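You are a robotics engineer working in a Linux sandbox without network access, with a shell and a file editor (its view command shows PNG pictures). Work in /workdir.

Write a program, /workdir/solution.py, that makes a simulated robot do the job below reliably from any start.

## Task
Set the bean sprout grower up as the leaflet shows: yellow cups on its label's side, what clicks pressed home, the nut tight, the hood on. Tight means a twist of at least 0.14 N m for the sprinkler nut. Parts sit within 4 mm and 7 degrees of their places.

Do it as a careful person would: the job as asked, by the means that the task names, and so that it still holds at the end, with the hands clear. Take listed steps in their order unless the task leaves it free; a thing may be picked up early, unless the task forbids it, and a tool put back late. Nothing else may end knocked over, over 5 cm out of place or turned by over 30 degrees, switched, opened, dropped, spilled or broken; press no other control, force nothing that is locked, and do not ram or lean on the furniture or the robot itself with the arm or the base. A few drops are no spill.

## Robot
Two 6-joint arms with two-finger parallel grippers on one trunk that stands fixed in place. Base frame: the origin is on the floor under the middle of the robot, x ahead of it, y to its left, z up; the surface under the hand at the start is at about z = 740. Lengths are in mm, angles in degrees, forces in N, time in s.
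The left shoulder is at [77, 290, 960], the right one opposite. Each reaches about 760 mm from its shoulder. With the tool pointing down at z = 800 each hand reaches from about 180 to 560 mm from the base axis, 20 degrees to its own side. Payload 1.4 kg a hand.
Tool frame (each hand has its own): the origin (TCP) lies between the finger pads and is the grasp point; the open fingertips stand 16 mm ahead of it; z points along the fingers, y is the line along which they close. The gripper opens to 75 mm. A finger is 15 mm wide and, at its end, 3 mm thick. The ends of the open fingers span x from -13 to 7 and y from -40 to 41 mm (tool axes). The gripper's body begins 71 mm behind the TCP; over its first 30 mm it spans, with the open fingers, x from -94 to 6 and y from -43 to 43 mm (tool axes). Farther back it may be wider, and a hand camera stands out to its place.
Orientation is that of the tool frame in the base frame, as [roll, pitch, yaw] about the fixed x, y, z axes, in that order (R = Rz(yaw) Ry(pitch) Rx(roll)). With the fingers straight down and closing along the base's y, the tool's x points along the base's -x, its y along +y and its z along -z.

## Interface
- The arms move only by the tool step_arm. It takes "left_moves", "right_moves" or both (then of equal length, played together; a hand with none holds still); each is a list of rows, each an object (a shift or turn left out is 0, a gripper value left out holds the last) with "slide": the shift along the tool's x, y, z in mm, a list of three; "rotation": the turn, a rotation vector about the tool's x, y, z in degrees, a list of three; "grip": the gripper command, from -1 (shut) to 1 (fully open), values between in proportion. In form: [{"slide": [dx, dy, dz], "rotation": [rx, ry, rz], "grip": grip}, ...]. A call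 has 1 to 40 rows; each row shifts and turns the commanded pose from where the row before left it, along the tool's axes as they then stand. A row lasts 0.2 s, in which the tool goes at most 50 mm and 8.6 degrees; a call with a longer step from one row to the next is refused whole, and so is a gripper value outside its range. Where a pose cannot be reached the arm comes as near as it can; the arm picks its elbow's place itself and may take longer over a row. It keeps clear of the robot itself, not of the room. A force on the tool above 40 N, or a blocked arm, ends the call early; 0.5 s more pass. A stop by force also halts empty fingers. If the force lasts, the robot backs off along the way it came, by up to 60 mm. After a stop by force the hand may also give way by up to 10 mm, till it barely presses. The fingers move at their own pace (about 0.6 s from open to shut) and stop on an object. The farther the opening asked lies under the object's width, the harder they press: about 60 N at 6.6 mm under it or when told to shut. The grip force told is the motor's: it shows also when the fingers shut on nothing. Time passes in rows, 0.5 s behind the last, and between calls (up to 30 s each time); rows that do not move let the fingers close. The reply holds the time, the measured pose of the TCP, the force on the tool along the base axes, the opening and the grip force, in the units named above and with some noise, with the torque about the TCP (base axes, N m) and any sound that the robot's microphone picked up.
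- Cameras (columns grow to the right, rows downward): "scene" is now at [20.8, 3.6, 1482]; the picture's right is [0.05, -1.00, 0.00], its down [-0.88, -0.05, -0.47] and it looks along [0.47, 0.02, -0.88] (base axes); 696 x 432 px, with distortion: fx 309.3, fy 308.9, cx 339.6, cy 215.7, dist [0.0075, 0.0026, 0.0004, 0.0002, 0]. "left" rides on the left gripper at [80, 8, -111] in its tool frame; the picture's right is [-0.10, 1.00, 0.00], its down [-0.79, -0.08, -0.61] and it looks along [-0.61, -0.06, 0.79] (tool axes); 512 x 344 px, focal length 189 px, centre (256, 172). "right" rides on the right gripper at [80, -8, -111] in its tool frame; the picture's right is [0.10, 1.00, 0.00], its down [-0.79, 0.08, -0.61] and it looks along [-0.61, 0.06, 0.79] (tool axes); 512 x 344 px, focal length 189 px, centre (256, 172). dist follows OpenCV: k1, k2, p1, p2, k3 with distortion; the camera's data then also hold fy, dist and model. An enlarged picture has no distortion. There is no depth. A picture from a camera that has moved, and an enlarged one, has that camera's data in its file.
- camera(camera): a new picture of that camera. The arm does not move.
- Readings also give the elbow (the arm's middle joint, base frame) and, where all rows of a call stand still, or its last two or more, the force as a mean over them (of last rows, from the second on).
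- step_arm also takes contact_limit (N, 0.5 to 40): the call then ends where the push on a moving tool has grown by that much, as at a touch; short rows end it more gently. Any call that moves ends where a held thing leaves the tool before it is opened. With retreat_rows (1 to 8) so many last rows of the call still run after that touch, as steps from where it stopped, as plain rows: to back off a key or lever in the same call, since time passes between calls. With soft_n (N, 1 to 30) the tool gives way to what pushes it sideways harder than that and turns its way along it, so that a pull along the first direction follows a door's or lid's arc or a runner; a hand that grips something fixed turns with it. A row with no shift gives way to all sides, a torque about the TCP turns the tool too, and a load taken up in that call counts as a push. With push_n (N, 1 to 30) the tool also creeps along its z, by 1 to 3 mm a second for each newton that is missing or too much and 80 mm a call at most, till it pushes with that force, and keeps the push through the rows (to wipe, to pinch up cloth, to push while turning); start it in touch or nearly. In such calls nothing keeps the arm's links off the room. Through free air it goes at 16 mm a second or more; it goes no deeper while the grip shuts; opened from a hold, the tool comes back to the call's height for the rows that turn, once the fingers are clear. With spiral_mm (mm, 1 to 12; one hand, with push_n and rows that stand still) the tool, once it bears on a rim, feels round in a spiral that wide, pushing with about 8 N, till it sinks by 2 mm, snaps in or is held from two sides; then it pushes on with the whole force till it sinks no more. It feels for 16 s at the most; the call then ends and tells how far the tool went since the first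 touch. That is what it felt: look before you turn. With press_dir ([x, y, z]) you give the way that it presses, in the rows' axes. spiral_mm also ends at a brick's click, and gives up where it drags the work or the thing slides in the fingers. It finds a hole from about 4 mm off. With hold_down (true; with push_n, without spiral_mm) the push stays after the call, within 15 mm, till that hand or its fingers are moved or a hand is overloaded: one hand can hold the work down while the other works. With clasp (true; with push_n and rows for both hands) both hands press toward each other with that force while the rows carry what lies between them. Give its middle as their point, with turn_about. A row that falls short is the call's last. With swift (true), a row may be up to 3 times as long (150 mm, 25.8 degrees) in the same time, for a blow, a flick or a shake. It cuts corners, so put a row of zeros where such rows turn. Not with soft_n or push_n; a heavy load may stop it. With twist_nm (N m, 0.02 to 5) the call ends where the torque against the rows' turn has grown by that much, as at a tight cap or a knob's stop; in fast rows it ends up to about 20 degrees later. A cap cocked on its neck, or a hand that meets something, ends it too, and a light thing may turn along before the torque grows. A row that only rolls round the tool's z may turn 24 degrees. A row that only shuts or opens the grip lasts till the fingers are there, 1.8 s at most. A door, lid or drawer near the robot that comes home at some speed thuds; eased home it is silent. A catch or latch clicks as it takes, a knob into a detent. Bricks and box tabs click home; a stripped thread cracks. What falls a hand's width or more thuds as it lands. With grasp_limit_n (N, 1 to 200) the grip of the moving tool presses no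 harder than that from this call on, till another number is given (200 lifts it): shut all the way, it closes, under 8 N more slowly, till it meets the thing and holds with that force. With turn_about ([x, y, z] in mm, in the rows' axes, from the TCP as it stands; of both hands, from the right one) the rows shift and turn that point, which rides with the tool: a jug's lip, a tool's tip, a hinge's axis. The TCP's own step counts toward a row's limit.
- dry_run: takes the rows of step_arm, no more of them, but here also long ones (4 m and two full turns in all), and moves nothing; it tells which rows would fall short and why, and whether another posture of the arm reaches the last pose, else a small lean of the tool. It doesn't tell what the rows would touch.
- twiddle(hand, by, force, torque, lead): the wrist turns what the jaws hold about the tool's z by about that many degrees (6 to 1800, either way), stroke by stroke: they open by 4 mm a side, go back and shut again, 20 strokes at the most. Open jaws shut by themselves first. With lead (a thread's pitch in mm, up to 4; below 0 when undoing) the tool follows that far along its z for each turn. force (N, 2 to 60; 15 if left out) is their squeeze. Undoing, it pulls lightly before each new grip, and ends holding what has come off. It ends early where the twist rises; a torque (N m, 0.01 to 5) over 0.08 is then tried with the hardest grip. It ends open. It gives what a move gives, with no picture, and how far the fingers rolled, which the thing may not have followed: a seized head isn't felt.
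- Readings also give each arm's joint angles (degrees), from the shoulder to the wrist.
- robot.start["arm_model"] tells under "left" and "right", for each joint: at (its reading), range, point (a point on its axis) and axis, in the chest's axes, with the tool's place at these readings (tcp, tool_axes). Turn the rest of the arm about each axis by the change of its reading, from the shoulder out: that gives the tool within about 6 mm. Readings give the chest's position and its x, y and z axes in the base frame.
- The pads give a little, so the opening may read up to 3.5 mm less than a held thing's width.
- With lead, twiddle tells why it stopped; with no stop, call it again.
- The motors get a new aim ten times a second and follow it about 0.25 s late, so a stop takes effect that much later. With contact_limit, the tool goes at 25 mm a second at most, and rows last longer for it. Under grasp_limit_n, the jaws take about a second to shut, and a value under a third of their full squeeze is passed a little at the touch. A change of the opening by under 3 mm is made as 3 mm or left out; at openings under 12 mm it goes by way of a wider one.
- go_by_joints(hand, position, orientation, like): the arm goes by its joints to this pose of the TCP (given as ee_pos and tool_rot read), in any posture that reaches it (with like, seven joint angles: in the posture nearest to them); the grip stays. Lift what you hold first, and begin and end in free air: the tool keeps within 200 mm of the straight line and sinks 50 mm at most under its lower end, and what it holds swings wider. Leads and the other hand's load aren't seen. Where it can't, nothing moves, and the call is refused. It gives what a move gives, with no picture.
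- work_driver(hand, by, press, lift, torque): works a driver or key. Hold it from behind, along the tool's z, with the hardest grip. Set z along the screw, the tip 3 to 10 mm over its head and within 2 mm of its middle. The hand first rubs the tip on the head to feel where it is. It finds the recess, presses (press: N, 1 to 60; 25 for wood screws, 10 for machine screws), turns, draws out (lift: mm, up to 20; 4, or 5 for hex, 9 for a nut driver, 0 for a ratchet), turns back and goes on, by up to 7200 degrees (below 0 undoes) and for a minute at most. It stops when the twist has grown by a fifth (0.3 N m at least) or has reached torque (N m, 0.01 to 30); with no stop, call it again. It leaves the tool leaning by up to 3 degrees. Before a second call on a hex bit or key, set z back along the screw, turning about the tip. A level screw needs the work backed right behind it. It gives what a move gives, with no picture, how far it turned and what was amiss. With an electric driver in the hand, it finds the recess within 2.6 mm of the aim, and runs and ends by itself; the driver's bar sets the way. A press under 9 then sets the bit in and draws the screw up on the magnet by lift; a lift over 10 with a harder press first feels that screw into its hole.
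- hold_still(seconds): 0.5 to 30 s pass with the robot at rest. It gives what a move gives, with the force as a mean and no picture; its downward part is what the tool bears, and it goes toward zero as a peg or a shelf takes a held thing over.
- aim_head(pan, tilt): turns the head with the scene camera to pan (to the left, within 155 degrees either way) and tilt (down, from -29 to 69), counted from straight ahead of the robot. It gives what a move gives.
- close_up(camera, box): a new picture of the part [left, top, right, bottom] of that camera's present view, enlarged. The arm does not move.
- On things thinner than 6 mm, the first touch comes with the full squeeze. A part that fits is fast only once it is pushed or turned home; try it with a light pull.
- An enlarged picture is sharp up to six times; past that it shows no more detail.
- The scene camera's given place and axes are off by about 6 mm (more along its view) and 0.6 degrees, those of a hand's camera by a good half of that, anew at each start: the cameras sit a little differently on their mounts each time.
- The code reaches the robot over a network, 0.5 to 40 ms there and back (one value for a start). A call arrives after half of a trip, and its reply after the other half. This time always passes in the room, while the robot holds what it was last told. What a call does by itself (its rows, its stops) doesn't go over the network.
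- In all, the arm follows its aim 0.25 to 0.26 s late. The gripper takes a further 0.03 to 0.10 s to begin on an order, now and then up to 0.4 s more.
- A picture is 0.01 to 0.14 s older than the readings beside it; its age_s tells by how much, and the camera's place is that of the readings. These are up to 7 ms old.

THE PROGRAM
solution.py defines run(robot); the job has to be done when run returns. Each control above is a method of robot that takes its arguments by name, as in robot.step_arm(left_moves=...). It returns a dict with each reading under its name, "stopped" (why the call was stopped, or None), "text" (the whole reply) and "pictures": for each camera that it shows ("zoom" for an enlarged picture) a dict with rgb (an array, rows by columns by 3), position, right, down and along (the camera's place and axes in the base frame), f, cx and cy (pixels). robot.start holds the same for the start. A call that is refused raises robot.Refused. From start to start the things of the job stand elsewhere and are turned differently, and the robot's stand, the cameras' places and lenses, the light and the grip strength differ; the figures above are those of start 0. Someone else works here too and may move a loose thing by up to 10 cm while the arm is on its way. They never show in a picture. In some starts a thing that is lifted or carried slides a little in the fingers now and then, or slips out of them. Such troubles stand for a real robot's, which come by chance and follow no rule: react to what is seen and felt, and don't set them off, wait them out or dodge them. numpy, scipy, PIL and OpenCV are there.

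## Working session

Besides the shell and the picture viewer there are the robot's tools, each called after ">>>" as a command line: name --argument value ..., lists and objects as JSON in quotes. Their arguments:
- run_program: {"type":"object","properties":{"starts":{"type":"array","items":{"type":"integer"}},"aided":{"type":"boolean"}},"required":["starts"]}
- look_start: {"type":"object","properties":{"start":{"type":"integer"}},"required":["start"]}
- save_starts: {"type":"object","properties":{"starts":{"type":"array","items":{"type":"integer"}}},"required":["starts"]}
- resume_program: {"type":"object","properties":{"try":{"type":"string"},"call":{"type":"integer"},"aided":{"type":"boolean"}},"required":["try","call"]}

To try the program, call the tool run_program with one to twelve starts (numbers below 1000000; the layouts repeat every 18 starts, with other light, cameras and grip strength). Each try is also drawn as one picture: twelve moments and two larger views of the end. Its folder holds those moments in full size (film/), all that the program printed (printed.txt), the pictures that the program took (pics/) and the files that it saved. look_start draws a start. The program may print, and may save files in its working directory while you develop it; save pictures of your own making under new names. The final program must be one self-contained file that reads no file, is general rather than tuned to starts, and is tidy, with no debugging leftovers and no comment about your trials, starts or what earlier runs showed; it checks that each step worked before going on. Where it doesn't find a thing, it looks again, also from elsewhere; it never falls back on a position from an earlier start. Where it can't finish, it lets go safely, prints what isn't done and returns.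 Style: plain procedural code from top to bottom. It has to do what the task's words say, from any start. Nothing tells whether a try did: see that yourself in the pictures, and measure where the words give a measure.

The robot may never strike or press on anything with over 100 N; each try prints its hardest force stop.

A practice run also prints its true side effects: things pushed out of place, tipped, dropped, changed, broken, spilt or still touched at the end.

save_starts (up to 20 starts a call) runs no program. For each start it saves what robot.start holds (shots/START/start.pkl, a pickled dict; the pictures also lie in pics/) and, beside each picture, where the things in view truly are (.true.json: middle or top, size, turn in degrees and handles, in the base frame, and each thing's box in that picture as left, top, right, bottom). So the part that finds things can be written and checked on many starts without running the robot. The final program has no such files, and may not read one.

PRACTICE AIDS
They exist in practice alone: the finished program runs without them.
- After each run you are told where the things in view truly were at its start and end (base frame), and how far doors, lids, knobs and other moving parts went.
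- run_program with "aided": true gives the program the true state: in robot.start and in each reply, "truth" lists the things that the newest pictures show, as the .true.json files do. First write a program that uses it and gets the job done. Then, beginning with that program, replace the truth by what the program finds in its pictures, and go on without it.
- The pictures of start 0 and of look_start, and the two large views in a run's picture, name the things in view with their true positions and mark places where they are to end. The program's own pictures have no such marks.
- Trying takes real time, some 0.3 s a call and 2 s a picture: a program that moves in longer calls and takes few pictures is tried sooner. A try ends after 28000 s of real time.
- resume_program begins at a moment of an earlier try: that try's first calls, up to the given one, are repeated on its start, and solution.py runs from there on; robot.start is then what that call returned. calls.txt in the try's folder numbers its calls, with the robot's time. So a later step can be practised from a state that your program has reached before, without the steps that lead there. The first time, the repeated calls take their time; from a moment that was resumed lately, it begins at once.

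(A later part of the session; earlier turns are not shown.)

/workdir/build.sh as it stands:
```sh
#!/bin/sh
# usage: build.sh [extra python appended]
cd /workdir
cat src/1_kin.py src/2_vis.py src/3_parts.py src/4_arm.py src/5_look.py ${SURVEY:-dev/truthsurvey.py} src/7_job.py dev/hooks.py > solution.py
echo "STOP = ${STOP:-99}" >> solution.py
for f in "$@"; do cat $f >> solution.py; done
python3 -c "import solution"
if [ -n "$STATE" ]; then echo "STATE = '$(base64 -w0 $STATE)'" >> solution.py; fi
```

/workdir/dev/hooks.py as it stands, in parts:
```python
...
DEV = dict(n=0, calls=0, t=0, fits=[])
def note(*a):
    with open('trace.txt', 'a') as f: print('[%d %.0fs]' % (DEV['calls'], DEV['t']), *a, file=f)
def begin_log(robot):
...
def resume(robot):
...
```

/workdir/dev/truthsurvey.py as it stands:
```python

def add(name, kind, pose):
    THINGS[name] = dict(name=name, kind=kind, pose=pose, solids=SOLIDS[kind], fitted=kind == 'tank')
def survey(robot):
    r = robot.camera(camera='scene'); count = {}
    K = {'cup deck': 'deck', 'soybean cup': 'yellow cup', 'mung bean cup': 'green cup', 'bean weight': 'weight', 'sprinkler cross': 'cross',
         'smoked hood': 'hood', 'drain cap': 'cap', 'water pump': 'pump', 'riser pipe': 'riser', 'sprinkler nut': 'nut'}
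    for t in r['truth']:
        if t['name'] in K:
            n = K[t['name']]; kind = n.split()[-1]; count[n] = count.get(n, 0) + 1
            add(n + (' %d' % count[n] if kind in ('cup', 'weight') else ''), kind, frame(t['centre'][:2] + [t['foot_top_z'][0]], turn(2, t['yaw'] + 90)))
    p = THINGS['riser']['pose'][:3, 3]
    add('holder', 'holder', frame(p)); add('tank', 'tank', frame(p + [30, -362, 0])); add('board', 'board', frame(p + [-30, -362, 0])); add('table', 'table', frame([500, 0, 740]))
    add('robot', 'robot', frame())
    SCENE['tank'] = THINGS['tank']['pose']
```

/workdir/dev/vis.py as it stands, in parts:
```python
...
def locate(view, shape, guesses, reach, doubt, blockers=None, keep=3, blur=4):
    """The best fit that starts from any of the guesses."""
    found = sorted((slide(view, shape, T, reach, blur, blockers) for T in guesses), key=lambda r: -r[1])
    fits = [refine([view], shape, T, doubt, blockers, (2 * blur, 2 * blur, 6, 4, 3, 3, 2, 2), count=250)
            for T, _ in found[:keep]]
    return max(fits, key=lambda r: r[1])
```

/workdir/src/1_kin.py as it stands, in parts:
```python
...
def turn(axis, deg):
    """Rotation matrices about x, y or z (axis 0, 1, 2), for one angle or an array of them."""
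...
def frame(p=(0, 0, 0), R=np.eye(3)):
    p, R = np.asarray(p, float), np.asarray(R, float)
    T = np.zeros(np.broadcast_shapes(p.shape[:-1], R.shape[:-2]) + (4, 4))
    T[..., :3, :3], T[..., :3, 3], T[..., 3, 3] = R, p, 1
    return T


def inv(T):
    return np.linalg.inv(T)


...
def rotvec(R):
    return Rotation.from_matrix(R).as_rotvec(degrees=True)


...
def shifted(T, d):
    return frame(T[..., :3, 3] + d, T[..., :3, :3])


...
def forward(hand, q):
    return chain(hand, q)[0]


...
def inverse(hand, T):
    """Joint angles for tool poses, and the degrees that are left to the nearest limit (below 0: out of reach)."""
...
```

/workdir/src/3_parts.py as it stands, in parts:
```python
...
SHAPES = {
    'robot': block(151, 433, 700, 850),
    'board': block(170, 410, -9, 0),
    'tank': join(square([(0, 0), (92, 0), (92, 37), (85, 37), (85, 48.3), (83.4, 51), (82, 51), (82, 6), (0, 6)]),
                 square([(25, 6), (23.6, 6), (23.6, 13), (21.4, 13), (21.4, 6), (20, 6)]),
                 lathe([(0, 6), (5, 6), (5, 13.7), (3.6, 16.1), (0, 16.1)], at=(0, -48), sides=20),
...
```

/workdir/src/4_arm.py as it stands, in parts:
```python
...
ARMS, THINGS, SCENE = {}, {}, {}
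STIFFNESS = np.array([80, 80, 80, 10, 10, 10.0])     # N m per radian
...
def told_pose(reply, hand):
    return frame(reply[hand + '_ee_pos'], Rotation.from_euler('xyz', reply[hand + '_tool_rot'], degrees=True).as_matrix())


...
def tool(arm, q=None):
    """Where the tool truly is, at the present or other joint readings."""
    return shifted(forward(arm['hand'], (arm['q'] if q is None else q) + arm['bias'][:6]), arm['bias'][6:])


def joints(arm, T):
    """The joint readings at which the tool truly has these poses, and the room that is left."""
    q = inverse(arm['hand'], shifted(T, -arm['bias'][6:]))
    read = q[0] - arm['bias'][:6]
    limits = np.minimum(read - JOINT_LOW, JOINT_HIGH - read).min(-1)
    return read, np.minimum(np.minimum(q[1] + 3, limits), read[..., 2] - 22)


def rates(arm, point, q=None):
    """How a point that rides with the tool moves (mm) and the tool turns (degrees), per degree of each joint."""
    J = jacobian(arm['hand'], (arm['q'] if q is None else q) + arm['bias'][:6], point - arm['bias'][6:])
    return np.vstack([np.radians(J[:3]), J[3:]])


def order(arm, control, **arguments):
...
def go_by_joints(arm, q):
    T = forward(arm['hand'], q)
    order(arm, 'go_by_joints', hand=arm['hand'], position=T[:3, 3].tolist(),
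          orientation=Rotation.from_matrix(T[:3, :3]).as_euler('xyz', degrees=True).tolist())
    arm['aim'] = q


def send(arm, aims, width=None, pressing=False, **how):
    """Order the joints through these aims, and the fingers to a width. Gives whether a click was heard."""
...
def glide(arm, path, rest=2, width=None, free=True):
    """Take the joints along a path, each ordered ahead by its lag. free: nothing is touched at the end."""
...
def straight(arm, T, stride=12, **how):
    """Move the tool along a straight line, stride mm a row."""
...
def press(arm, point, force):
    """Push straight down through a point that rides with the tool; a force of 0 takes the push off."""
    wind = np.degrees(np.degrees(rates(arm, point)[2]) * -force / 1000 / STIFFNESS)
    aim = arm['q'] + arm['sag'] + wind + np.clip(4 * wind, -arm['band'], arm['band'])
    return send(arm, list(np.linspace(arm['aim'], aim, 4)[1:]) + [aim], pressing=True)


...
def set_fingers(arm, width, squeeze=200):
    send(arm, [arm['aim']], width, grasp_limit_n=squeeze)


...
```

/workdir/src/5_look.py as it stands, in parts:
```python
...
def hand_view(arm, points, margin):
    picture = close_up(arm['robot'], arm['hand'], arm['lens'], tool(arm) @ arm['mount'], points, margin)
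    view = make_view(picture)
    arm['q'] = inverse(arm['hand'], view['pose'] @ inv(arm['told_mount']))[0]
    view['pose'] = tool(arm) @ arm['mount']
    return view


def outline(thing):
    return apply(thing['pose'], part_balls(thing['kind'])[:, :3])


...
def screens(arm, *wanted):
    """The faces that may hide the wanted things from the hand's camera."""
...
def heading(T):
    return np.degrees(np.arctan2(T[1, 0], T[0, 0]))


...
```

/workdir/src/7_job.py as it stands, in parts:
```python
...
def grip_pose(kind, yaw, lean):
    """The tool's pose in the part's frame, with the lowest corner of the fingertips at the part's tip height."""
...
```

```bash
cd /workdir && cut -c1-230 runs/022_start1/trace.txt | sed 's/ dq \[[^]]*\]//; s/ yaw [-0-9.]*//' | awk 'NR<22 || NR%2==0 || /cross/' | cut -c1-150; grep 'turn 18\|turn 72\|turn 126' runs/022_start1/trace.txt | head -3 | sed 's/.*dq//'
```

```text
[561 933s] back z 893.2 Mz 0.03 tw -1.01 f [18.48 11.3   7.95] lag [-0.05 -0.8  -0.65  0.86 -0.56 -0.72] w 42.6
[562 933s] v001 nut 0.85 0.65 h 2.54 [-1.67 -0.61] cross 108.8 [ 0.58 -0.44  1.28]
[564 936s] shut z 892.3 Mz 0.0 tw -1.79 f [29.09 17.46  6.59] lag [-0.13  1.12 -0.4   0.54  0.61  0.53] w 27.0
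[565 936s] [('cross', 862.0, -161.0), (' pipe', 829.0, 175.0), ('r nut', 876.0, 130.0), (' tank', 774.0, -90.0)]
[566 938s] turn 18 z 893.1 Mz 0.06 tw 0.64 f [-7.83 -4.01 -3.47] lag [ 0.36 -1.48  1.26 -1.59 -1.29 -1.77] w 27.0
[567 938s] [('cross', 862.0, -162.0), (' pipe', 829.0, 174.0), ('r nut', 875.0, 113.0), (' tank', 774.0, -90.0)]
[568 940s] turn 36 z 893.2 Mz 0.1 tw 0.69 f [-11.87  -6.89  -5.09] lag [ 0.42 -1.67  1.63 -1.91 -1.57 -1.62] w 27.0
[569 940s] [('cross', 862.0, -162.0), (' pipe', 829.0, 174.0), ('r nut', 875.0, 96.0), (' tank', 774.0, -90.0)]
[570 942s] turn 54 z 893.4 Mz 0.09 tw 0.29 f [-4.15 -2.04 -2.22] lag [ 0.34 -1.32  1.07 -1.38 -1.55 -1.43] w 27.0
[571 942s] [('cross', 862.0, -163.0), (' pipe', 829.0, 173.0), ('r nut', 875.0, 78.0), (' tank', 774.0, -90.0)]
[572 943s] turn 72 z 893.7 Mz 0.07 tw 0.21 f [-1.4  -0.21 -1.23] lag [ 0.29 -1.16  0.86 -1.13 -1.47 -1.43] w 27.0
[573 943s] [('cross', 862.0, -164.0), (' pipe', 829.0, 171.0), ('r nut', 875.0, 60.0), (' tank', 774.0, -90.0)]
[574 945s] turn 90 z 892.4 Mz 0.06 tw 0.18 f [-0.94  0.33 -0.59] lag [ 0.36  1.41 -0.56  0.59 -1.68 -1.27] w 27.0
[575 945s] [('cross', 862.0, -166.0), (' pipe', 829.0, 170.0), ('r nut', 875.0, 42.0), (' tank', 774.0, -90.0)]
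[576 947s] turn 108 z 892.5 Mz 0.08 tw 0.33 f [2.28 2.99 0.8 ] lag [ 0.27  1.58 -0.84  0.93 -1.72 -1.48] w 27.0
[577 947s] [('cross', 862.0, -167.0), (' pipe', 829.0, 169.0), ('r nut', 875.0, 24.0), (' tank', 774.0, -90.0)]
[578 948s] turn 126 z 892.4 Mz 0.09 tw 0.29 f [1.3  2.22 0.48] lag [ 0.3   1.51 -0.75  0.93 -1.66 -1.42] w 27.0
[579 948s] [('cross', 862.0, -168.0), (' pipe', 829.0, 168.0), ('r nut', 875.0, 6.0), (' tank', 774.0, -90.0)]
[580 950s] turn 144 z 892.5 Mz 0.04 tw -0.14 f [-4.33 -3.45 -2.23] lag [ 0.31  1.29 -0.29  0.54 -1.65 -1.09] w 27.0
[581 950s] [('cross', 862.0, -169.0), (' pipe', 829.0, 166.0), ('r nut', 875.0, -13.0), (' tank', 774.0, -90.0)]
[583 956s] back z 897.8 Mz -0.03 tw -1.94 f [33.8  20.59  8.59] lag [-0.2   1.4  -0.6   0.85  0.54  0.68] w 41.8
[584 956s] v002 nut 0.83 0.66 h 2.05 [-0.79  1.46] cross -169.4 [ 0.73 -0.15 -0.47]
[587 960s] [('cross', 862.0, -169.0), (' pipe', 829.0, 166.0), ('r nut', 875.0, -13.0), (' tank', 774.0, -90.0)]
[589 962s] turn 12 z 890.7 Mz 0.06 tw 0.40 f [-7.23 -5.09 -3.11] lag [ 0.11 -1.53  1.18 -1.2  -0.79 -0.68] w 28.5
[591 963s] [('cross', 862.0, -171.0), (' pipe', 829.0, 165.0), ('r nut', 875.0, -30.0), (' tank', 774.0, -90.0)]
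[593 965s] turn 30 z 890.8 Mz 0.06 tw 0.52 f [-7.17 -4.02 -2.98] lag [ 0.3  -1.52  1.19 -1.43 -1.4  -1.56] w 28.5
[595 966s] [('cross', 862.0, -172.0), (' pipe', 829.0, 164.0), ('r nut', 875.0, -47.0), (' tank', 774.0, -90.0)]
[597 968s] turn 48 z 890.8 Mz 0.1 tw 0.47 f [-9.29 -5.76 -3.78] lag [ 0.33 -1.65  1.41 -1.52 -1.47 -1.52] w 28.5
[599 969s] [('cross', 862.0, -173.0), (' pipe', 829.0, 163.0), ('r nut', 875.0, -65.0), (' tank', 774.0, -90.0)]
[601 971s] turn 66 z 890.8 Mz 0.12 tw 0.34 f [-9.11 -5.82 -3.75] lag [ 0.37 -1.65  1.43 -1.53 -1.64 -1.59] w 28.5
[603 972s] [('cross', 862.0, -174.0), (' pipe', 829.0, 161.0), ('r nut', 875.0, -83.0), (' tank', 774.0, -90.0)]
[605 973s] turn 84 z 889.5 Mz 0.06 tw 0.25 f [-0.16  1.29  0.34] lag [ 0.39  1.32 -0.68  0.93 -1.76 -1.58] w 28.5
[607 974s] [('cross', 862.0, -177.0), (' pipe', 829.0, 159.0), ('r nut', 875.0, -101.0), (' tank', 774.0, -90.0)]
[609 976s] turn 102 z 889.8 Mz 0.06 tw 0.16 f [-0.49  0.68  0.  ] lag [ 0.37  1.33 -0.62  0.83 -1.66 -1.15] w 28.5
[611 977s] [('cross', 862.0, -180.0), (' pipe', 829.0, 156.0), ('r nut', 875.0, -119.0), (' tank', 774.0, -90.0)]
[613 979s] turn 120 z 889.8 Mz 0.09 tw 0.55 f [7.83 8.44 3.65] lag [ 0.37  1.75 -1.36  1.53 -1.66 -1.14] w 28.5
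[615 980s] [('cross', 862.0, 179.0), (' pipe', 829.0, 155.0), ('r nut', 875.0, -136.0), (' tank', 774.0, -90.0)]
[617 982s] turn 138 z 889.7 Mz 0.08 tw 0.57 f [5.86 6.91 2.9 ] lag [ 0.37  1.63 -1.13  1.35 -1.55 -1.4 ] w 28.1
[619 983s] [('cross', 862.0, 175.0), (' pipe', 829.0, 151.0), ('r nut', 875.0, -154.0), (' tank', 774.0, -90.0)]
[622 989s] v003 nut 0.83 0.63 h 1.92 [1.56 1.29] cross -95.5 [ 0.42 -0.15 -0.74]
[625 992s] [('cross', 862.0, 175.0), (' pipe', 829.0, 151.0), ('r nut', 875.0, -154.0), (' tank', 774.0, -90.0)]
[627 994s] turn 12 z 890.0 Mz 0.15 tw 1.02 f [-14.08  -8.86  -5.57] lag [ 0.14 -1.81  1.57 -1.74 -0.95 -2.04] w 28.9
[629 995s] [('cross', 862.0, 167.0), (' pipe', 829.0, 143.0), ('r nut', 875.0, -171.0), (' tank', 774.0, -90.0)]
[631 997s] turn 30 z 889.9 Mz 0.21 tw 1.01 f [-14.49  -8.87  -5.54] lag [ 0.23 -1.9   1.7  -1.84 -1.43 -2.47] w 28.9
[633 998s] [('cross', 862.0, 157.0), (' pipe', 829.0, 133.0), ('r nut', 875.0, 172.0), (' tank', 774.0, -90.0)]
[635 1000s] turn 48 z 889.9 Mz 0.26 tw 0.72 f [-12.32  -8.05  -4.75] lag [ 0.19 -1.86  1.63 -1.69 -1.4  -2.43] w 28.9
[637 1000s] [('cross', 862.0, 144.0), (' pipe', 829.0, 120.0), ('r nut', 875.0, 154.0), (' tank', 774.0, -90.0)]
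[639 1002s] turn 66 z 890.1 Mz 0.16 tw 0.55 f [-17.62 -12.64  -6.93] lag [ 0.23 -2.14  2.15 -2.03 -1.49 -2.22] w 28.9
[641 1003s] [('cross', 862.0, 129.0), (' pipe', 829.0, 105.0), ('r nut', 875.0, 138.0), (' tank', 774.0, -90.0)]
[643 1005s] turn 84 z 889.4 Mz 0.13 tw 0.25 f [-7.17 -4.99 -2.56] lag [ 0.23  0.97 -0.02  0.42 -1.45 -2.05] w 28.9
[645 1007s] [('cross', 862.0, 111.0), (' pipe', 829.0, 88.0), ('r nut', 875.0, 121.0), (' tank', 774.0, -90.0)]
[647 1008s] turn 102 z 889.3 Mz 0.12 tw 0.14 f [-5.85 -4.14 -2.06] lag [ 0.25  1.04 -0.14  0.6  -1.43 -1.95] w 28.9
[649 1010s] [('cross', 862.0, 97.0), (' pipe', 829.0, 73.0), ('r nut', 875.0, 106.0), (' tank', 774.0, -90.0)]
[651 1011s] turn 120 z 889.5 Mz 0.16 tw 0.14 f [-4.44 -2.98 -1.59] lag [ 0.26  1.14 -0.27  0.7  -1.4  -2.14] w 28.5
[653 1012s] [('cross', 862.0, 83.0), (' pipe', 829.0, 59.0), ('r nut', 875.0, 92.0), (' tank', 774.0, -90.0)]
[655 1015s] turn 138 z 889.3 Mz 0.1 tw -0.25 f [-5.75 -4.98 -2.21] lag [ 0.29  1.05 -0.18  0.71 -0.79 -0.94] w 27.0
[657 1016s] [('cross', 862.0, 75.0), (' pipe', 829.0, 51.0), ('r nut', 875.0, 84.0), (' tank', 774.0, -90.0)]
 [ 0.02 -0.19  0.34 -0.45 -0.2  -1.05] w 27.0
 [ 0.04 -0.    0.   -0.   -0.35 -0.98] w 27.0
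 [ 0.02  0.18 -0.32  0.43 -0.2  -1.04] w 27.0
```

```bash
cd /workdir
cat > /tmp/x.py <<'E'
def about(c,a): return frame(c)@frame(R=turn(2,a))@frame(-np.asarray(c))
def run(robot):
    begin_log(robot); resume(robot)
    T=THINGS; nut,base,cross=T['nut'],T['riser'],T['cross']; arm=ARMS['right']
    mid=heading(tool(arm))+180-72
    arm['sag']=np.array([0.15,-0.3,-0.1,-0.1,0,0]); arm['band']=np.array([0.2, 1.3, 0.62, 0.75, 0.55, 0.6])
    arm['q']=inverse('right',told_pose(robot.start,'right'))[0]; go_by_joints(arm,arm['q']+arm['sag'])
    c=nut['pose'][:3,3]
    def say(tag):
        r=DEV['reply']
        note(tag,'yaw %.1f'%heading(tool(arm)),'z %.1f'%tool(arm)[2,3],'M',r['right_moment'],'F',r['right_wrist_force'],'lag',arm['aim']-arm['q'],'w',arm['width'])
    def truth():
        robot.camera(camera='right')
        d={t['name'][-5:]:t['yaw'] for t in DEV.get('truth',[]) if any(k in t['name'] for k in ('nut','cross','tank','riser'))}
        note(d,'rel',(d['r nut']-d[' pipe']+180)%360-180)
    for s,(rate,push,squeeze) in enumerate([(1,0,50),(3,0,50),(7,0,50),(3,12,50),(7,12,50),(14,0,50)]):
        set_fingers(arm,42)
        H=shifted(tool(arm),[0,0,2]); back=(mid+36-heading(H)-180+90)%360-90
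        glide(arm,joints(arm,np.array([about(c,x)@H for x in np.linspace(0,back,int(abs(back)/7)+2)[1:]]))[0]); say('back')
        view=hand_view(arm,np.r_[outline(nut),outline(cross)],5)
        N,sc,_=locate(view,SHAPES['nut'],[nut['pose']@frame(R=turn(2,a)) for a in (0,9,18,27)],5,[1.5,1.5,1.5,.5,.5,6],screens(arm,nut))
        nut['pose']=N
        want=mid+36; yaw=heading(N)+36*round((want-heading(N))/36)
        G=frame(N[:3,3]+[0,0,1],turn(2,yaw))@grip_pose('nut',0,20)
        straight(arm,G,6); 
        set_fingers(arm,0,squeeze); say('shut'); truth()
        total=20 if rate==1 else 63 if rate<10 else 70
        path=joints(arm,np.array([about(N[:3,3],-y)@G for y in np.arange(rate,total+1,rate)]))[0]
        way=np.sign(np.gradient(path,axis=0))
        wind=np.array([np.degrees(np.degrees(rates(arm,N[:3,3],q)[2])*-push/1000/STIFFNESS) for q in path])
        aims=path+arm['sag']+way*arm['band']+wind
        if rate<10: send(arm,list(aims),pressing=True)
        else:
            rows=[];pose=forward('right',arm['aim'])
            for P in forward('right',aims):
                st=inv(pose)@P;pose=P;rows.append(dict(slide=st[:3,3].tolist(),rotation=rotvec(st[:3,:3]).tolist()))
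            arm['aim']=aims[-1]; order(arm,'step_arm',right_moves=rows,swift=True)
        say('rate %d push %d'%(rate,push)); truth()
        order(arm,'hold_still',seconds=3); say('later'); truth()
        press(arm,c,0)
E
STATE=runs/021_start1/state_0559_near.pkl ./build.sh /tmp/x.py; tail -2 runs/022_start1/calls.txt
```

```text
656 1015.6 s step_arm
657 1015.6 s camera
```

>>> resume_program --try "022_start1" --call 657 --aided true

```text
start 1: the program ran to its end; ended at 1107 s after 67 calls; force stops 0; side effects: sprout nut is still touched; picture: runs/023_start1/film.png
truly, at the start (base frame, mm): cup deck middle [430.0, 225.0, 764.0], turned -90.0 degrees; soybean cup middle [322.0, 474.0, 767.0], turned -67.0 degrees; bean weight middle [257.0, 168.0, 764.0], turned -63.0 degrees; soybean cup middle [255.0, -160.0, 776.0], turned -90.0 degrees; bean weight middle [255.0, 78.0, 764.0], turned -90.0 degrees; mung bean cup middle [287.0, -250.0, 776.0], turned -13.0 degrees; bean weight middle [255.0, 1.0, 764.0], turned -90.0 degrees; mung bean cup middle [265.0, 291.0, 776.0], turned -123.0 degrees; bean weight middle [216.0, -71.0, 764.0], turned -149.0 degrees; sprinkler cross middle [255.0, -355.0, 762.0], turned -90.0 degrees; smoked hood middle [430.0, -222.0, 813.0], turned -90.0 degrees; drain cap middle [340.0, -355.0, 759.0], turned -90.0 degrees; water pump middle [588.0, 330.0, 755.0], turned -108.0 degrees; riser pipe middle [400.0, 362.0, 802.0], turned -90.0 degrees; sprinkler nut middle [470.0, -392.0, 756.0], turned -63.0 degrees; grey sprouter board middle [370.0, 0.0, 754.0], turned -90.0 degrees
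truly, at the end (base frame, mm): cup deck middle [431.0, 1.0, 804.0], turned -90.0 degrees; soybean cup middle [392.0, 40.0, 809.0], turned -139.0 degrees; bean weight middle [468.0, 39.0, 837.0], turned -92.0 degrees; soybean cup middle [393.0, -38.0, 809.0], turned -101.0 degrees; bean weight middle [393.0, 39.0, 837.0], turned -100.0 degrees; mung bean cup middle [472.0, -38.0, 809.0], turned 164.0 degrees; bean weight middle [394.0, -37.0, 837.0], turned -113.0 degrees; mung bean cup middle [470.0, 39.0, 809.0], turned -123.0 degrees; bean weight middle [472.0, -38.0, 837.0], turned 149.0 degrees; sprinkler cross middle [430.0, -1.0, 862.0], turned -99.0 degrees; smoked hood middle [430.0, -222.0, 813.0], turned -90.0 degrees; riser pipe middle [431.0, 0.0, 829.0], turned -123.0 degrees; sprinkler nut middle [430.0, 0.0, 875.0], turned -154.0 degrees; sprouter tank middle [431.0, 0.0, 774.0], turned -90.0 degrees; grey sprouter board middle [370.0, 0.0, 754.0], turned -90.0 degrees; sprouter leaflet middle [666.0, 67.0, 873.0], turned -91.0 degrees
```

```bash
cd /workdir && cut -c1-200 runs/023_start1/trace.txt | grep -v 'back\|later' | sed "s/'//g; s/ z [0-9.]*//"
```

```text
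[565 1024s] shut yaw -114.6 M [-0.12, 0.06, 0.01] F [4.0, 5.1, 0.1] lag [-0.33 -1.55  0.49 -0.41 -0.28 -0.49] w 27.0
[566 1024s] {cross: 74.0,  pipe: 51.0, r nut: 83.0,  tank: -90.0} rel 32.0
[567 1028s] rate 1 push 0 yaw -133.6 M [-0.02, 0.05, 0.09] F [3.7, 2.8, -0.3] lag [ 0.19 -1.6   0.92 -0.45 -1.23 -1.66] w 26.6
[568 1028s] {cross: 58.0,  pipe: 35.0, r nut: 67.0,  tank: -90.0} rel 32.0
[570 1032s] {cross: 58.0,  pipe: 34.0, r nut: 66.0,  tank: -90.0} rel 32.0
[576 1039s] shut yaw -95.2 M [-0.13, -0.04, -0.02] F [-1.2, -0.7, 0.3] lag [-0.39  0.79 -0.07  0.3   0.36  0.39] w 27.0
[577 1039s] {cross: 57.0,  pipe: 33.0, r nut: 66.0,  tank: -90.0} rel 33.0
[578 1044s] rate 3 push 0 yaw -155.2 M [0.36, -0.13, 0.52] F [-4.2, -4.1, 0.1] lag [ 0.09  1.02 -0.28  1.2  -1.67 -3.78] w 27.0
[579 1044s] {cross: 23.0,  pipe: -1.0, r nut: 6.0,  tank: -90.0} rel 7.0
[581 1047s] {cross: 19.0,  pipe: -4.0, r nut: 2.0,  tank: -90.0} rel 6.0
[587 1055s] shut yaw -124.1 M [0.03, 0.07, 0.04] F [2.9, 1.5, -0.6] lag [-0.12 -1.57  0.77 -0.78 -0.51 -0.43] w 28.5
[588 1055s] {cross: 19.0,  pipe: -4.0, r nut: 2.0,  tank: -90.0} rel 6.0
[589 1057s] rate 7 push 0 yaw 174.8 M [0.13, 0.08, 0.26] F [-2.5, -4.9, 0.1] lag [ 0.17  1.18 -1.05  1.57 -1.42 -2.72] w 27.0
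[590 1057s] {cross: 2.0,  pipe: -22.0, r nut: -30.0,  tank: -90.0} rel -8.0
[592 1061s] {cross: 0.0,  pipe: -24.0, r nut: -32.0,  tank: -90.0} rel -8.0
[598 1069s] shut yaw -121.9 M [0.19, 0.11, 0.01] F [4.0, 1.5, 0.0] lag [-0.16 -1.78  1.   -0.96 -0.57 -0.4 ] w 28.9
[599 1069s] {cross: 0.0,  pipe: -24.0, r nut: -32.0,  tank: -90.0} rel -8.0
[600 1074s] rate 3 push 12 yaw 178.1 M [-0.03, 0.04, 0.49] F [-1.4, -3.1, 9.4] lag [ 0.01  4.47  1.68  3.62 -0.17 -3.54] w 26.6
[601 1074s] {cross: -37.0,  pipe: -61.0, r nut: -69.0,  tank: -90.0} rel -8.0
[603 1078s] {cross: -40.0,  pipe: -64.0, r nut: -72.0,  tank: -90.0} rel -8.0
[609 1086s] shut yaw -90.1 M [-0.06, -0.03, -0.06] F [-3.3, -1.8, -0.2] lag [-0.55  1.01 -0.49  0.6   0.54  0.61] w 27.0
[610 1086s] {cross: -39.0,  pipe: -63.0, r nut: -71.0,  tank: -90.0} rel -8.0
[611 1089s] rate 7 push 12 yaw -149.0 M [0.11, 0.08, 0.68] F [-0.6, -3.5, 12.6] lag [-0.09  4.24  2.72  3.36 -1.38 -4.74] w 27.0
[612 1089s] {cross: -70.0,  pipe: -94.0, r nut: -123.0,  tank: -90.0} rel -29.0
[614 1092s] {cross: -75.0,  pipe: -99.0, r nut: -128.0,  tank: -90.0} rel -29.0
[620 1100s] shut yaw -110.6 M [-0.03, 0.02, 0.04] F [3.7, 3.7, -0.8] lag [-0.45 -1.88  1.09 -0.86 -0.47 -0.47] w 27.4
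[621 1100s] {cross: -76.0,  pipe: -100.0, r nut: -129.0,  tank: -90.0} rel -29.0
[622 1102s] rate 14 push 0 yaw -177.7 M [-0.04, 0.13, 0.42] F [-2.2, -3.1, 0.3] lag [ 0.1   0.84 -0.62  1.57 -1.23 -3.28] w 27.0
[623 1102s] {cross: -96.0,  pipe: -119.0, r nut: -150.0,  tank: -90.0} rel -31.0
[625 1105s] {cross: -99.0,  pipe: -123.0, r nut: -154.0,  tank: -90.0} rel -31.0
```

```bash
cd /workdir && cut -c1-200 runs/023_start1/trace.txt | grep 'later' | sed "s/'//g; s/ z [0-9.]*//"; sed -i 's/enumerate(\[(1,0,50).*\])/enumerate([(2,0,50),(2,0,50),(2,0,50),(4,0,50),(4,0,50),(7,0,60),(7,0,60),(7,0,60),(7,0,60)])/; s/total=20 if.*/total=100/; s/mid+36/mid+54/g' /tmp/x.py; STATE=runs/021_start1/state_0559_near.pkl ./build.sh /tmp/x.py
```

```text
[569 1032s] later yaw -134.4 M [-0.01, 0.01, 0.02] F [2.8, 3.2, 0.8] lag [ 0.16 -1.58  0.88 -0.4  -0.94 -0.89] w 26.6
[580 1047s] later yaw -158.7 M [0.17, 0.0, 0.07] F [-4.3, -3.4, 0.6] lag [ 0.02  0.8   0.14  0.59 -0.62 -0.39] w 27.0
[591 1061s] later yaw 172.2 M [0.2, 0.08, 0.06] F [-2.0, -4.5, 0.7] lag [ 0.08  1.19 -1.04  1.23 -0.68 -0.11] w 27.0
[602 1078s] later yaw 175.3 M [-0.21, 0.13, 0.05] F [-1.3, -2.3, 10.9] lag [-0.05  4.24  2.12  2.86  0.52 -0.71] w 26.6
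[613 1092s] later yaw -153.4 M [0.13, -0.03, 0.05] F [-0.2, -0.8, 12.8] lag [-0.12  4.18  2.84  3.2  -0.31 -0.55] w 27.0
[624 1105s] later yaw 179.6 M [0.05, 0.01, 0.08] F [-3.1, -3.0, 0.0] lag [ 0.06  0.72 -0.41  1.09 -0.58 -0.62] w 27.0
```

>>> resume_program --try "022_start1" --call 657 --aided true

```text
start 1: the program ran to its end; ended at 1185 s after 104 calls; force stops 0; side effects: sprout nut is still touched; picture: runs/024_start1/film.png
truly, at the start (base frame, mm): cup deck middle [430.0, 225.0, 764.0], turned -90.0 degrees; soybean cup middle [322.0, 474.0, 767.0], turned -67.0 degrees; bean weight middle [257.0, 168.0, 764.0], turned -63.0 degrees; soybean cup middle [255.0, -160.0, 776.0], turned -90.0 degrees; bean weight middle [255.0, 78.0, 764.0], turned -90.0 degrees; mung bean cup middle [287.0, -250.0, 776.0], turned -13.0 degrees; bean weight middle [255.0, 1.0, 764.0], turned -90.0 degrees; mung bean cup middle [265.0, 291.0, 776.0], turned -123.0 degrees; bean weight middle [216.0, -71.0, 764.0], turned -149.0 degrees; sprinkler cross middle [255.0, -355.0, 762.0], turned -90.0 degrees; smoked hood middle [430.0, -222.0, 813.0], turned -90.0 degrees; drain cap middle [340.0, -355.0, 759.0], turned -90.0 degrees; water pump middle [588.0, 330.0, 755.0], turned -108.0 degrees; riser pipe middle [400.0, 362.0, 802.0], turned -90.0 degrees; sprinkler nut middle [470.0, -392.0, 756.0], turned -63.0 degrees; grey sprouter board middle [370.0, 0.0, 754.0], turned -90.0 degrees
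truly, at the end (base frame, mm): cup deck middle [430.0, 0.0, 804.0], turned -90.0 degrees; soybean cup middle [390.0, 41.0, 809.0], turned -138.0 degrees; bean weight middle [470.0, 38.0, 837.0], turned -92.0 degrees; soybean cup middle [390.0, -41.0, 809.0], turned -102.0 degrees; bean weight middle [390.0, 41.0, 837.0], turned -98.0 degrees; mung bean cup middle [469.0, -40.0, 809.0], turned 164.0 degrees; bean weight middle [390.0, -42.0, 837.0], turned -116.0 degrees; mung bean cup middle [471.0, 38.0, 809.0], turned -124.0 degrees; bean weight middle [468.0, -39.0, 837.0], turned 149.0 degrees; sprinkler cross middle [431.0, 0.0, 862.0], turned -88.0 degrees; smoked hood middle [430.0, -222.0, 813.0], turned -90.0 degrees; riser pipe middle [430.0, 0.0, 829.0], turned -112.0 degrees; sprinkler nut middle [430.0, 0.0, 875.0], turned -148.0 degrees; sprouter tank middle [430.0, 0.0, 774.0], turned -90.0 degrees; grey sprouter board middle [370.0, 0.0, 754.0], turned -90.0 degrees; sprouter leaflet middle [666.0, 67.0, 873.0], turned -91.0 degrees
```

```bash
cd /workdir; ls; cat build.sh; wc -l src/* dev/*; grep -v 'back\|later' runs/024_start1/trace.txt | cut -c1-220 | tail -40
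```

```text
build.sh
dev
pics
runs
shots
solution.py
src
start0
#!/bin/sh
# usage: build.sh [extra python appended]
cd /workdir
cat src/1_kin.py src/2_vis.py src/3_parts.py src/4_arm.py src/5_look.py ${SURVEY:-dev/truthsurvey.py} src/7_job.py dev/hooks.py > solution.py
echo "STOP = ${STOP:-99}" >> solution.py
for f in "$@"; do cat $f >> solution.py; done
python3 -c "import solution"
if [ -n "$STATE" ]; then echo "STATE = '$(base64 -w0 $STATE)'" >> solution.py; fi
   120 src/1_kin.py
   223 src/2_vis.py
   115 src/3_parts.py
   224 src/4_arm.py
   126 src/5_look.py
   253 src/7_job.py
    33 dev/an1.py
    34 dev/an2.py
     7 dev/c1.py
    22 dev/c2.py
    25 dev/c3.py
    29 dev/c4.py
    22 dev/c5.py
    10 dev/c6.py
    15 dev/c7.py
     3 dev/c8.py
    32 dev/e2.py
    50 dev/e3.py
    33 dev/e4.py
    19 dev/e5.py
     5 dev/env.py
    27 dev/f1.py
    31 dev/f2.py
     0 dev/fing.pkl
     1 dev/fingpar.pkl
    57 dev/hooks.py
   120 dev/kin.py
   107 dev/kindata.pkl
    14 dev/mont.py
    63 dev/mot0.py
    31 dev/shapes0.py
     8 dev/sub.py
     7 dev/t.py
   106 dev/tools.py
    15 dev/truthsurvey.py
   224 dev/vis.py
  2211 total
[583 1063s] {'cross': -89.0, ' pipe': -113.0, 'r nut': -105.0, ' tank': -90.0} rel 8.0
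[589 1071s] shut yaw -86.7 z 890.5 M [-0.04, 0.01, 0.0] F [0.3, -0.8, 4.8] lag [-0.11  1.31  0.88 -1.44 -0.03  0.28] w 27.0
[590 1071s] {'cross': -91.0, ' pipe': -114.0, 'r nut': -106.0, ' tank': -90.0} rel 8.0
[591 1080s] LAG [ 39.79  39.55  70.41  51.83  -7.79 -26.58] [ 40.89  43.37  65.47  58.54 -15.55 -50.  ] ['t: 1079.8'] [-4.3, -4.0, -1.2]
[592 1082s] rate 2 push 0 yaw 175.4 z 890.7 M [-0.11, 0.15, 0.34] F [-2.6, -3.3, -1.5] lag [ 0.49  1.88 -1.39  1.31 -1.77 -3.31] w 27.0
[593 1082s] {'cross': -179.0, ' pipe': 158.0, 'r nut': 156.0, ' tank': -90.0} rel -2.0
[595 1086s] {'cross': 178.0, ' pipe': 155.0, 'r nut': 153.0, ' tank': -90.0} rel -2.0
[601 1094s] shut yaw -80.8 z 885.7 M [-0.15, -0.01, -0.04] F [0.9, 1.0, 3.7] lag [ 0.04  1.04  0.72 -0.15  0.5   0.23] w 28.5
[602 1094s] {'cross': 178.0, ' pipe': 155.0, 'r nut': 153.0, ' tank': -90.0} rel -2.0
[603 1100s] rate 4 push 0 yaw -176.2 z 886.4 M [-0.14, 0.26, 0.58] F [-3.3, -4.2, -0.5] lag [ 0.42  1.6  -1.38  0.56 -2.34 -5.17] w 27.0
[604 1100s] {'cross': 121.0, ' pipe': 98.0, 'r nut': 73.0, ' tank': -90.0} rel -25.0
[606 1103s] {'cross': 117.0, ' pipe': 94.0, 'r nut': 69.0, ' tank': -90.0} rel -25.0
[612 1111s] shut yaw -92.5 z 889.1 M [0.02, 0.1, 0.03] F [3.5, 4.1, 0.4] lag [ 0.36 -1.36  0.87 -1.72 -1.08 -0.89] w 27.0
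[613 1111s] {'cross': 116.0, ' pipe': 93.0, 'r nut': 68.0, ' tank': -90.0} rel -25.0
[614 1117s] rate 4 push 0 yaw 169.3 z 888.5 M [0.0, 0.02, 0.32] F [-4.0, -4.4, 1.0] lag [ 0.63  1.92 -1.31  1.39 -1.7  -3.64] w 28.5
[615 1117s] {'cross': 50.0, ' pipe': 27.0, 'r nut': -5.0, ' tank': -90.0} rel -32.0
[617 1120s] {'cross': 48.0, ' pipe': 25.0, 'r nut': -7.0, ' tank': -90.0} rel -32.0
[623 1129s] shut yaw -97.0 z 889.5 M [0.04, -0.06, 0.0] F [2.4, 1.2, 0.2] lag [ 0.43 -1.31  0.49 -0.94 -1.08 -0.99] w 28.9
[624 1129s] {'cross': 48.0, ' pipe': 25.0, 'r nut': -7.0, ' tank': -90.0} rel -32.0
[625 1132s] rate 7 push 0 yaw 168.2 z 888.8 M [0.11, 0.04, 0.25] F [-3.5, -3.5, -0.1] lag [ 0.56  1.59 -1.11  1.08 -2.25 -4.38] w 28.5
[626 1132s] {'cross': 11.0, ' pipe': -12.0, 'r nut': -47.0, ' tank': -90.0} rel -35.0
[628 1136s] {'cross': 9.0, ' pipe': -15.0, 'r nut': -49.0, ' tank': -90.0} rel -34.0
[634 1145s] shut yaw -103.6 z 890.0 M [0.07, 0.09, 0.06] F [4.0, 2.9, 0.3] lag [ 0.48 -1.22  0.69 -1.5  -1.04 -0.88] w 28.5
[635 1145s] {'cross': 9.0, ' pipe': -15.0, 'r nut': -49.0, ' tank': -90.0} rel -34.0
[636 1148s] rate 7 push 0 yaw 162.0 z 889.0 M [0.21, 0.0, 0.58] F [-3.4, -4.2, -0.2] lag [ 0.61  1.7  -0.93  1.16 -1.71 -4.81] w 26.6
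[637 1148s] {'cross': -27.0, ' pipe': -50.0, 'r nut': -85.0, ' tank': -90.0} rel -35.0
[639 1152s] {'cross': -30.0, ' pipe': -54.0, 'r nut': -89.0, ' tank': -90.0} rel -35.0
[645 1161s] shut yaw -107.2 z 889.5 M [0.02, 0.03, 0.0] F [3.8, 3.5, 0.8] lag [ 0.49 -1.49  0.8  -1.15 -1.18 -0.66] w 27.0
[646 1161s] {'cross': -29.0, ' pipe': -53.0, 'r nut': -88.0, ' tank': -90.0} rel -35.0
[647 1164s] LAG [ 39.64  39.76  69.52  51.1  -10.8  -32.85] [ 41.44  46.73  59.78  66.5  -19.45 -69.14] ['t: 1163.7', 'heard: pop', 'stopped in row 10 (right hand): the held thing left the tool; the commanded pose is now
[647 1164s] REPLY step_arm stopped in row 10 (right hand): the held thing left the tool; the commanded pose is now the measured one ['heard=pop']
[648 1164s] rate 7 push 0 yaw -171.3 z 894.7 M [-0.02, 0.06, 0.06] F [-0.8, -0.4, -0.4] lag [ 0.12  0.14 -0.24 -0.07 -0.28 -0.58] w 0.0
[649 1164s] {'cross': -46.0, ' pipe': -69.0, 'r nut': -104.0, ' tank': -90.0} rel -35.0
[651 1168s] {'cross': -45.0, ' pipe': -69.0, 'r nut': -104.0, ' tank': -90.0} rel -35.0
[653 1170s] REPLY step_arm None ['heard=snap']
[657 1177s] shut yaw -86.0 z 889.7 M [-0.01, -0.03, 0.0] F [3.3, 3.3, -0.1] lag [-0.28 -1.44  0.45  0.58 -0.39  0.54] w 27.4
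[658 1177s] {'cross': -46.0, ' pipe': -69.0, 'r nut': -105.0, ' tank': -90.0} rel -36.0
[659 1180s] rate 7 push 0 yaw -178.9 z 889.1 M [0.33, -0.06, 0.75] F [-3.3, -5.6, -0.3] lag [ 0.31  1.12 -0.92  2.22 -1.67 -6.24] w 28.1
[660 1180s] {'cross': -81.0, ' pipe': -104.0, 'r nut': -141.0, ' tank': -90.0} rel -37.0
[662 1184s] {'cross': -88.0, ' pipe': -111.0, 'r nut': -147.0, ' tank': -90.0} rel -36.0
```

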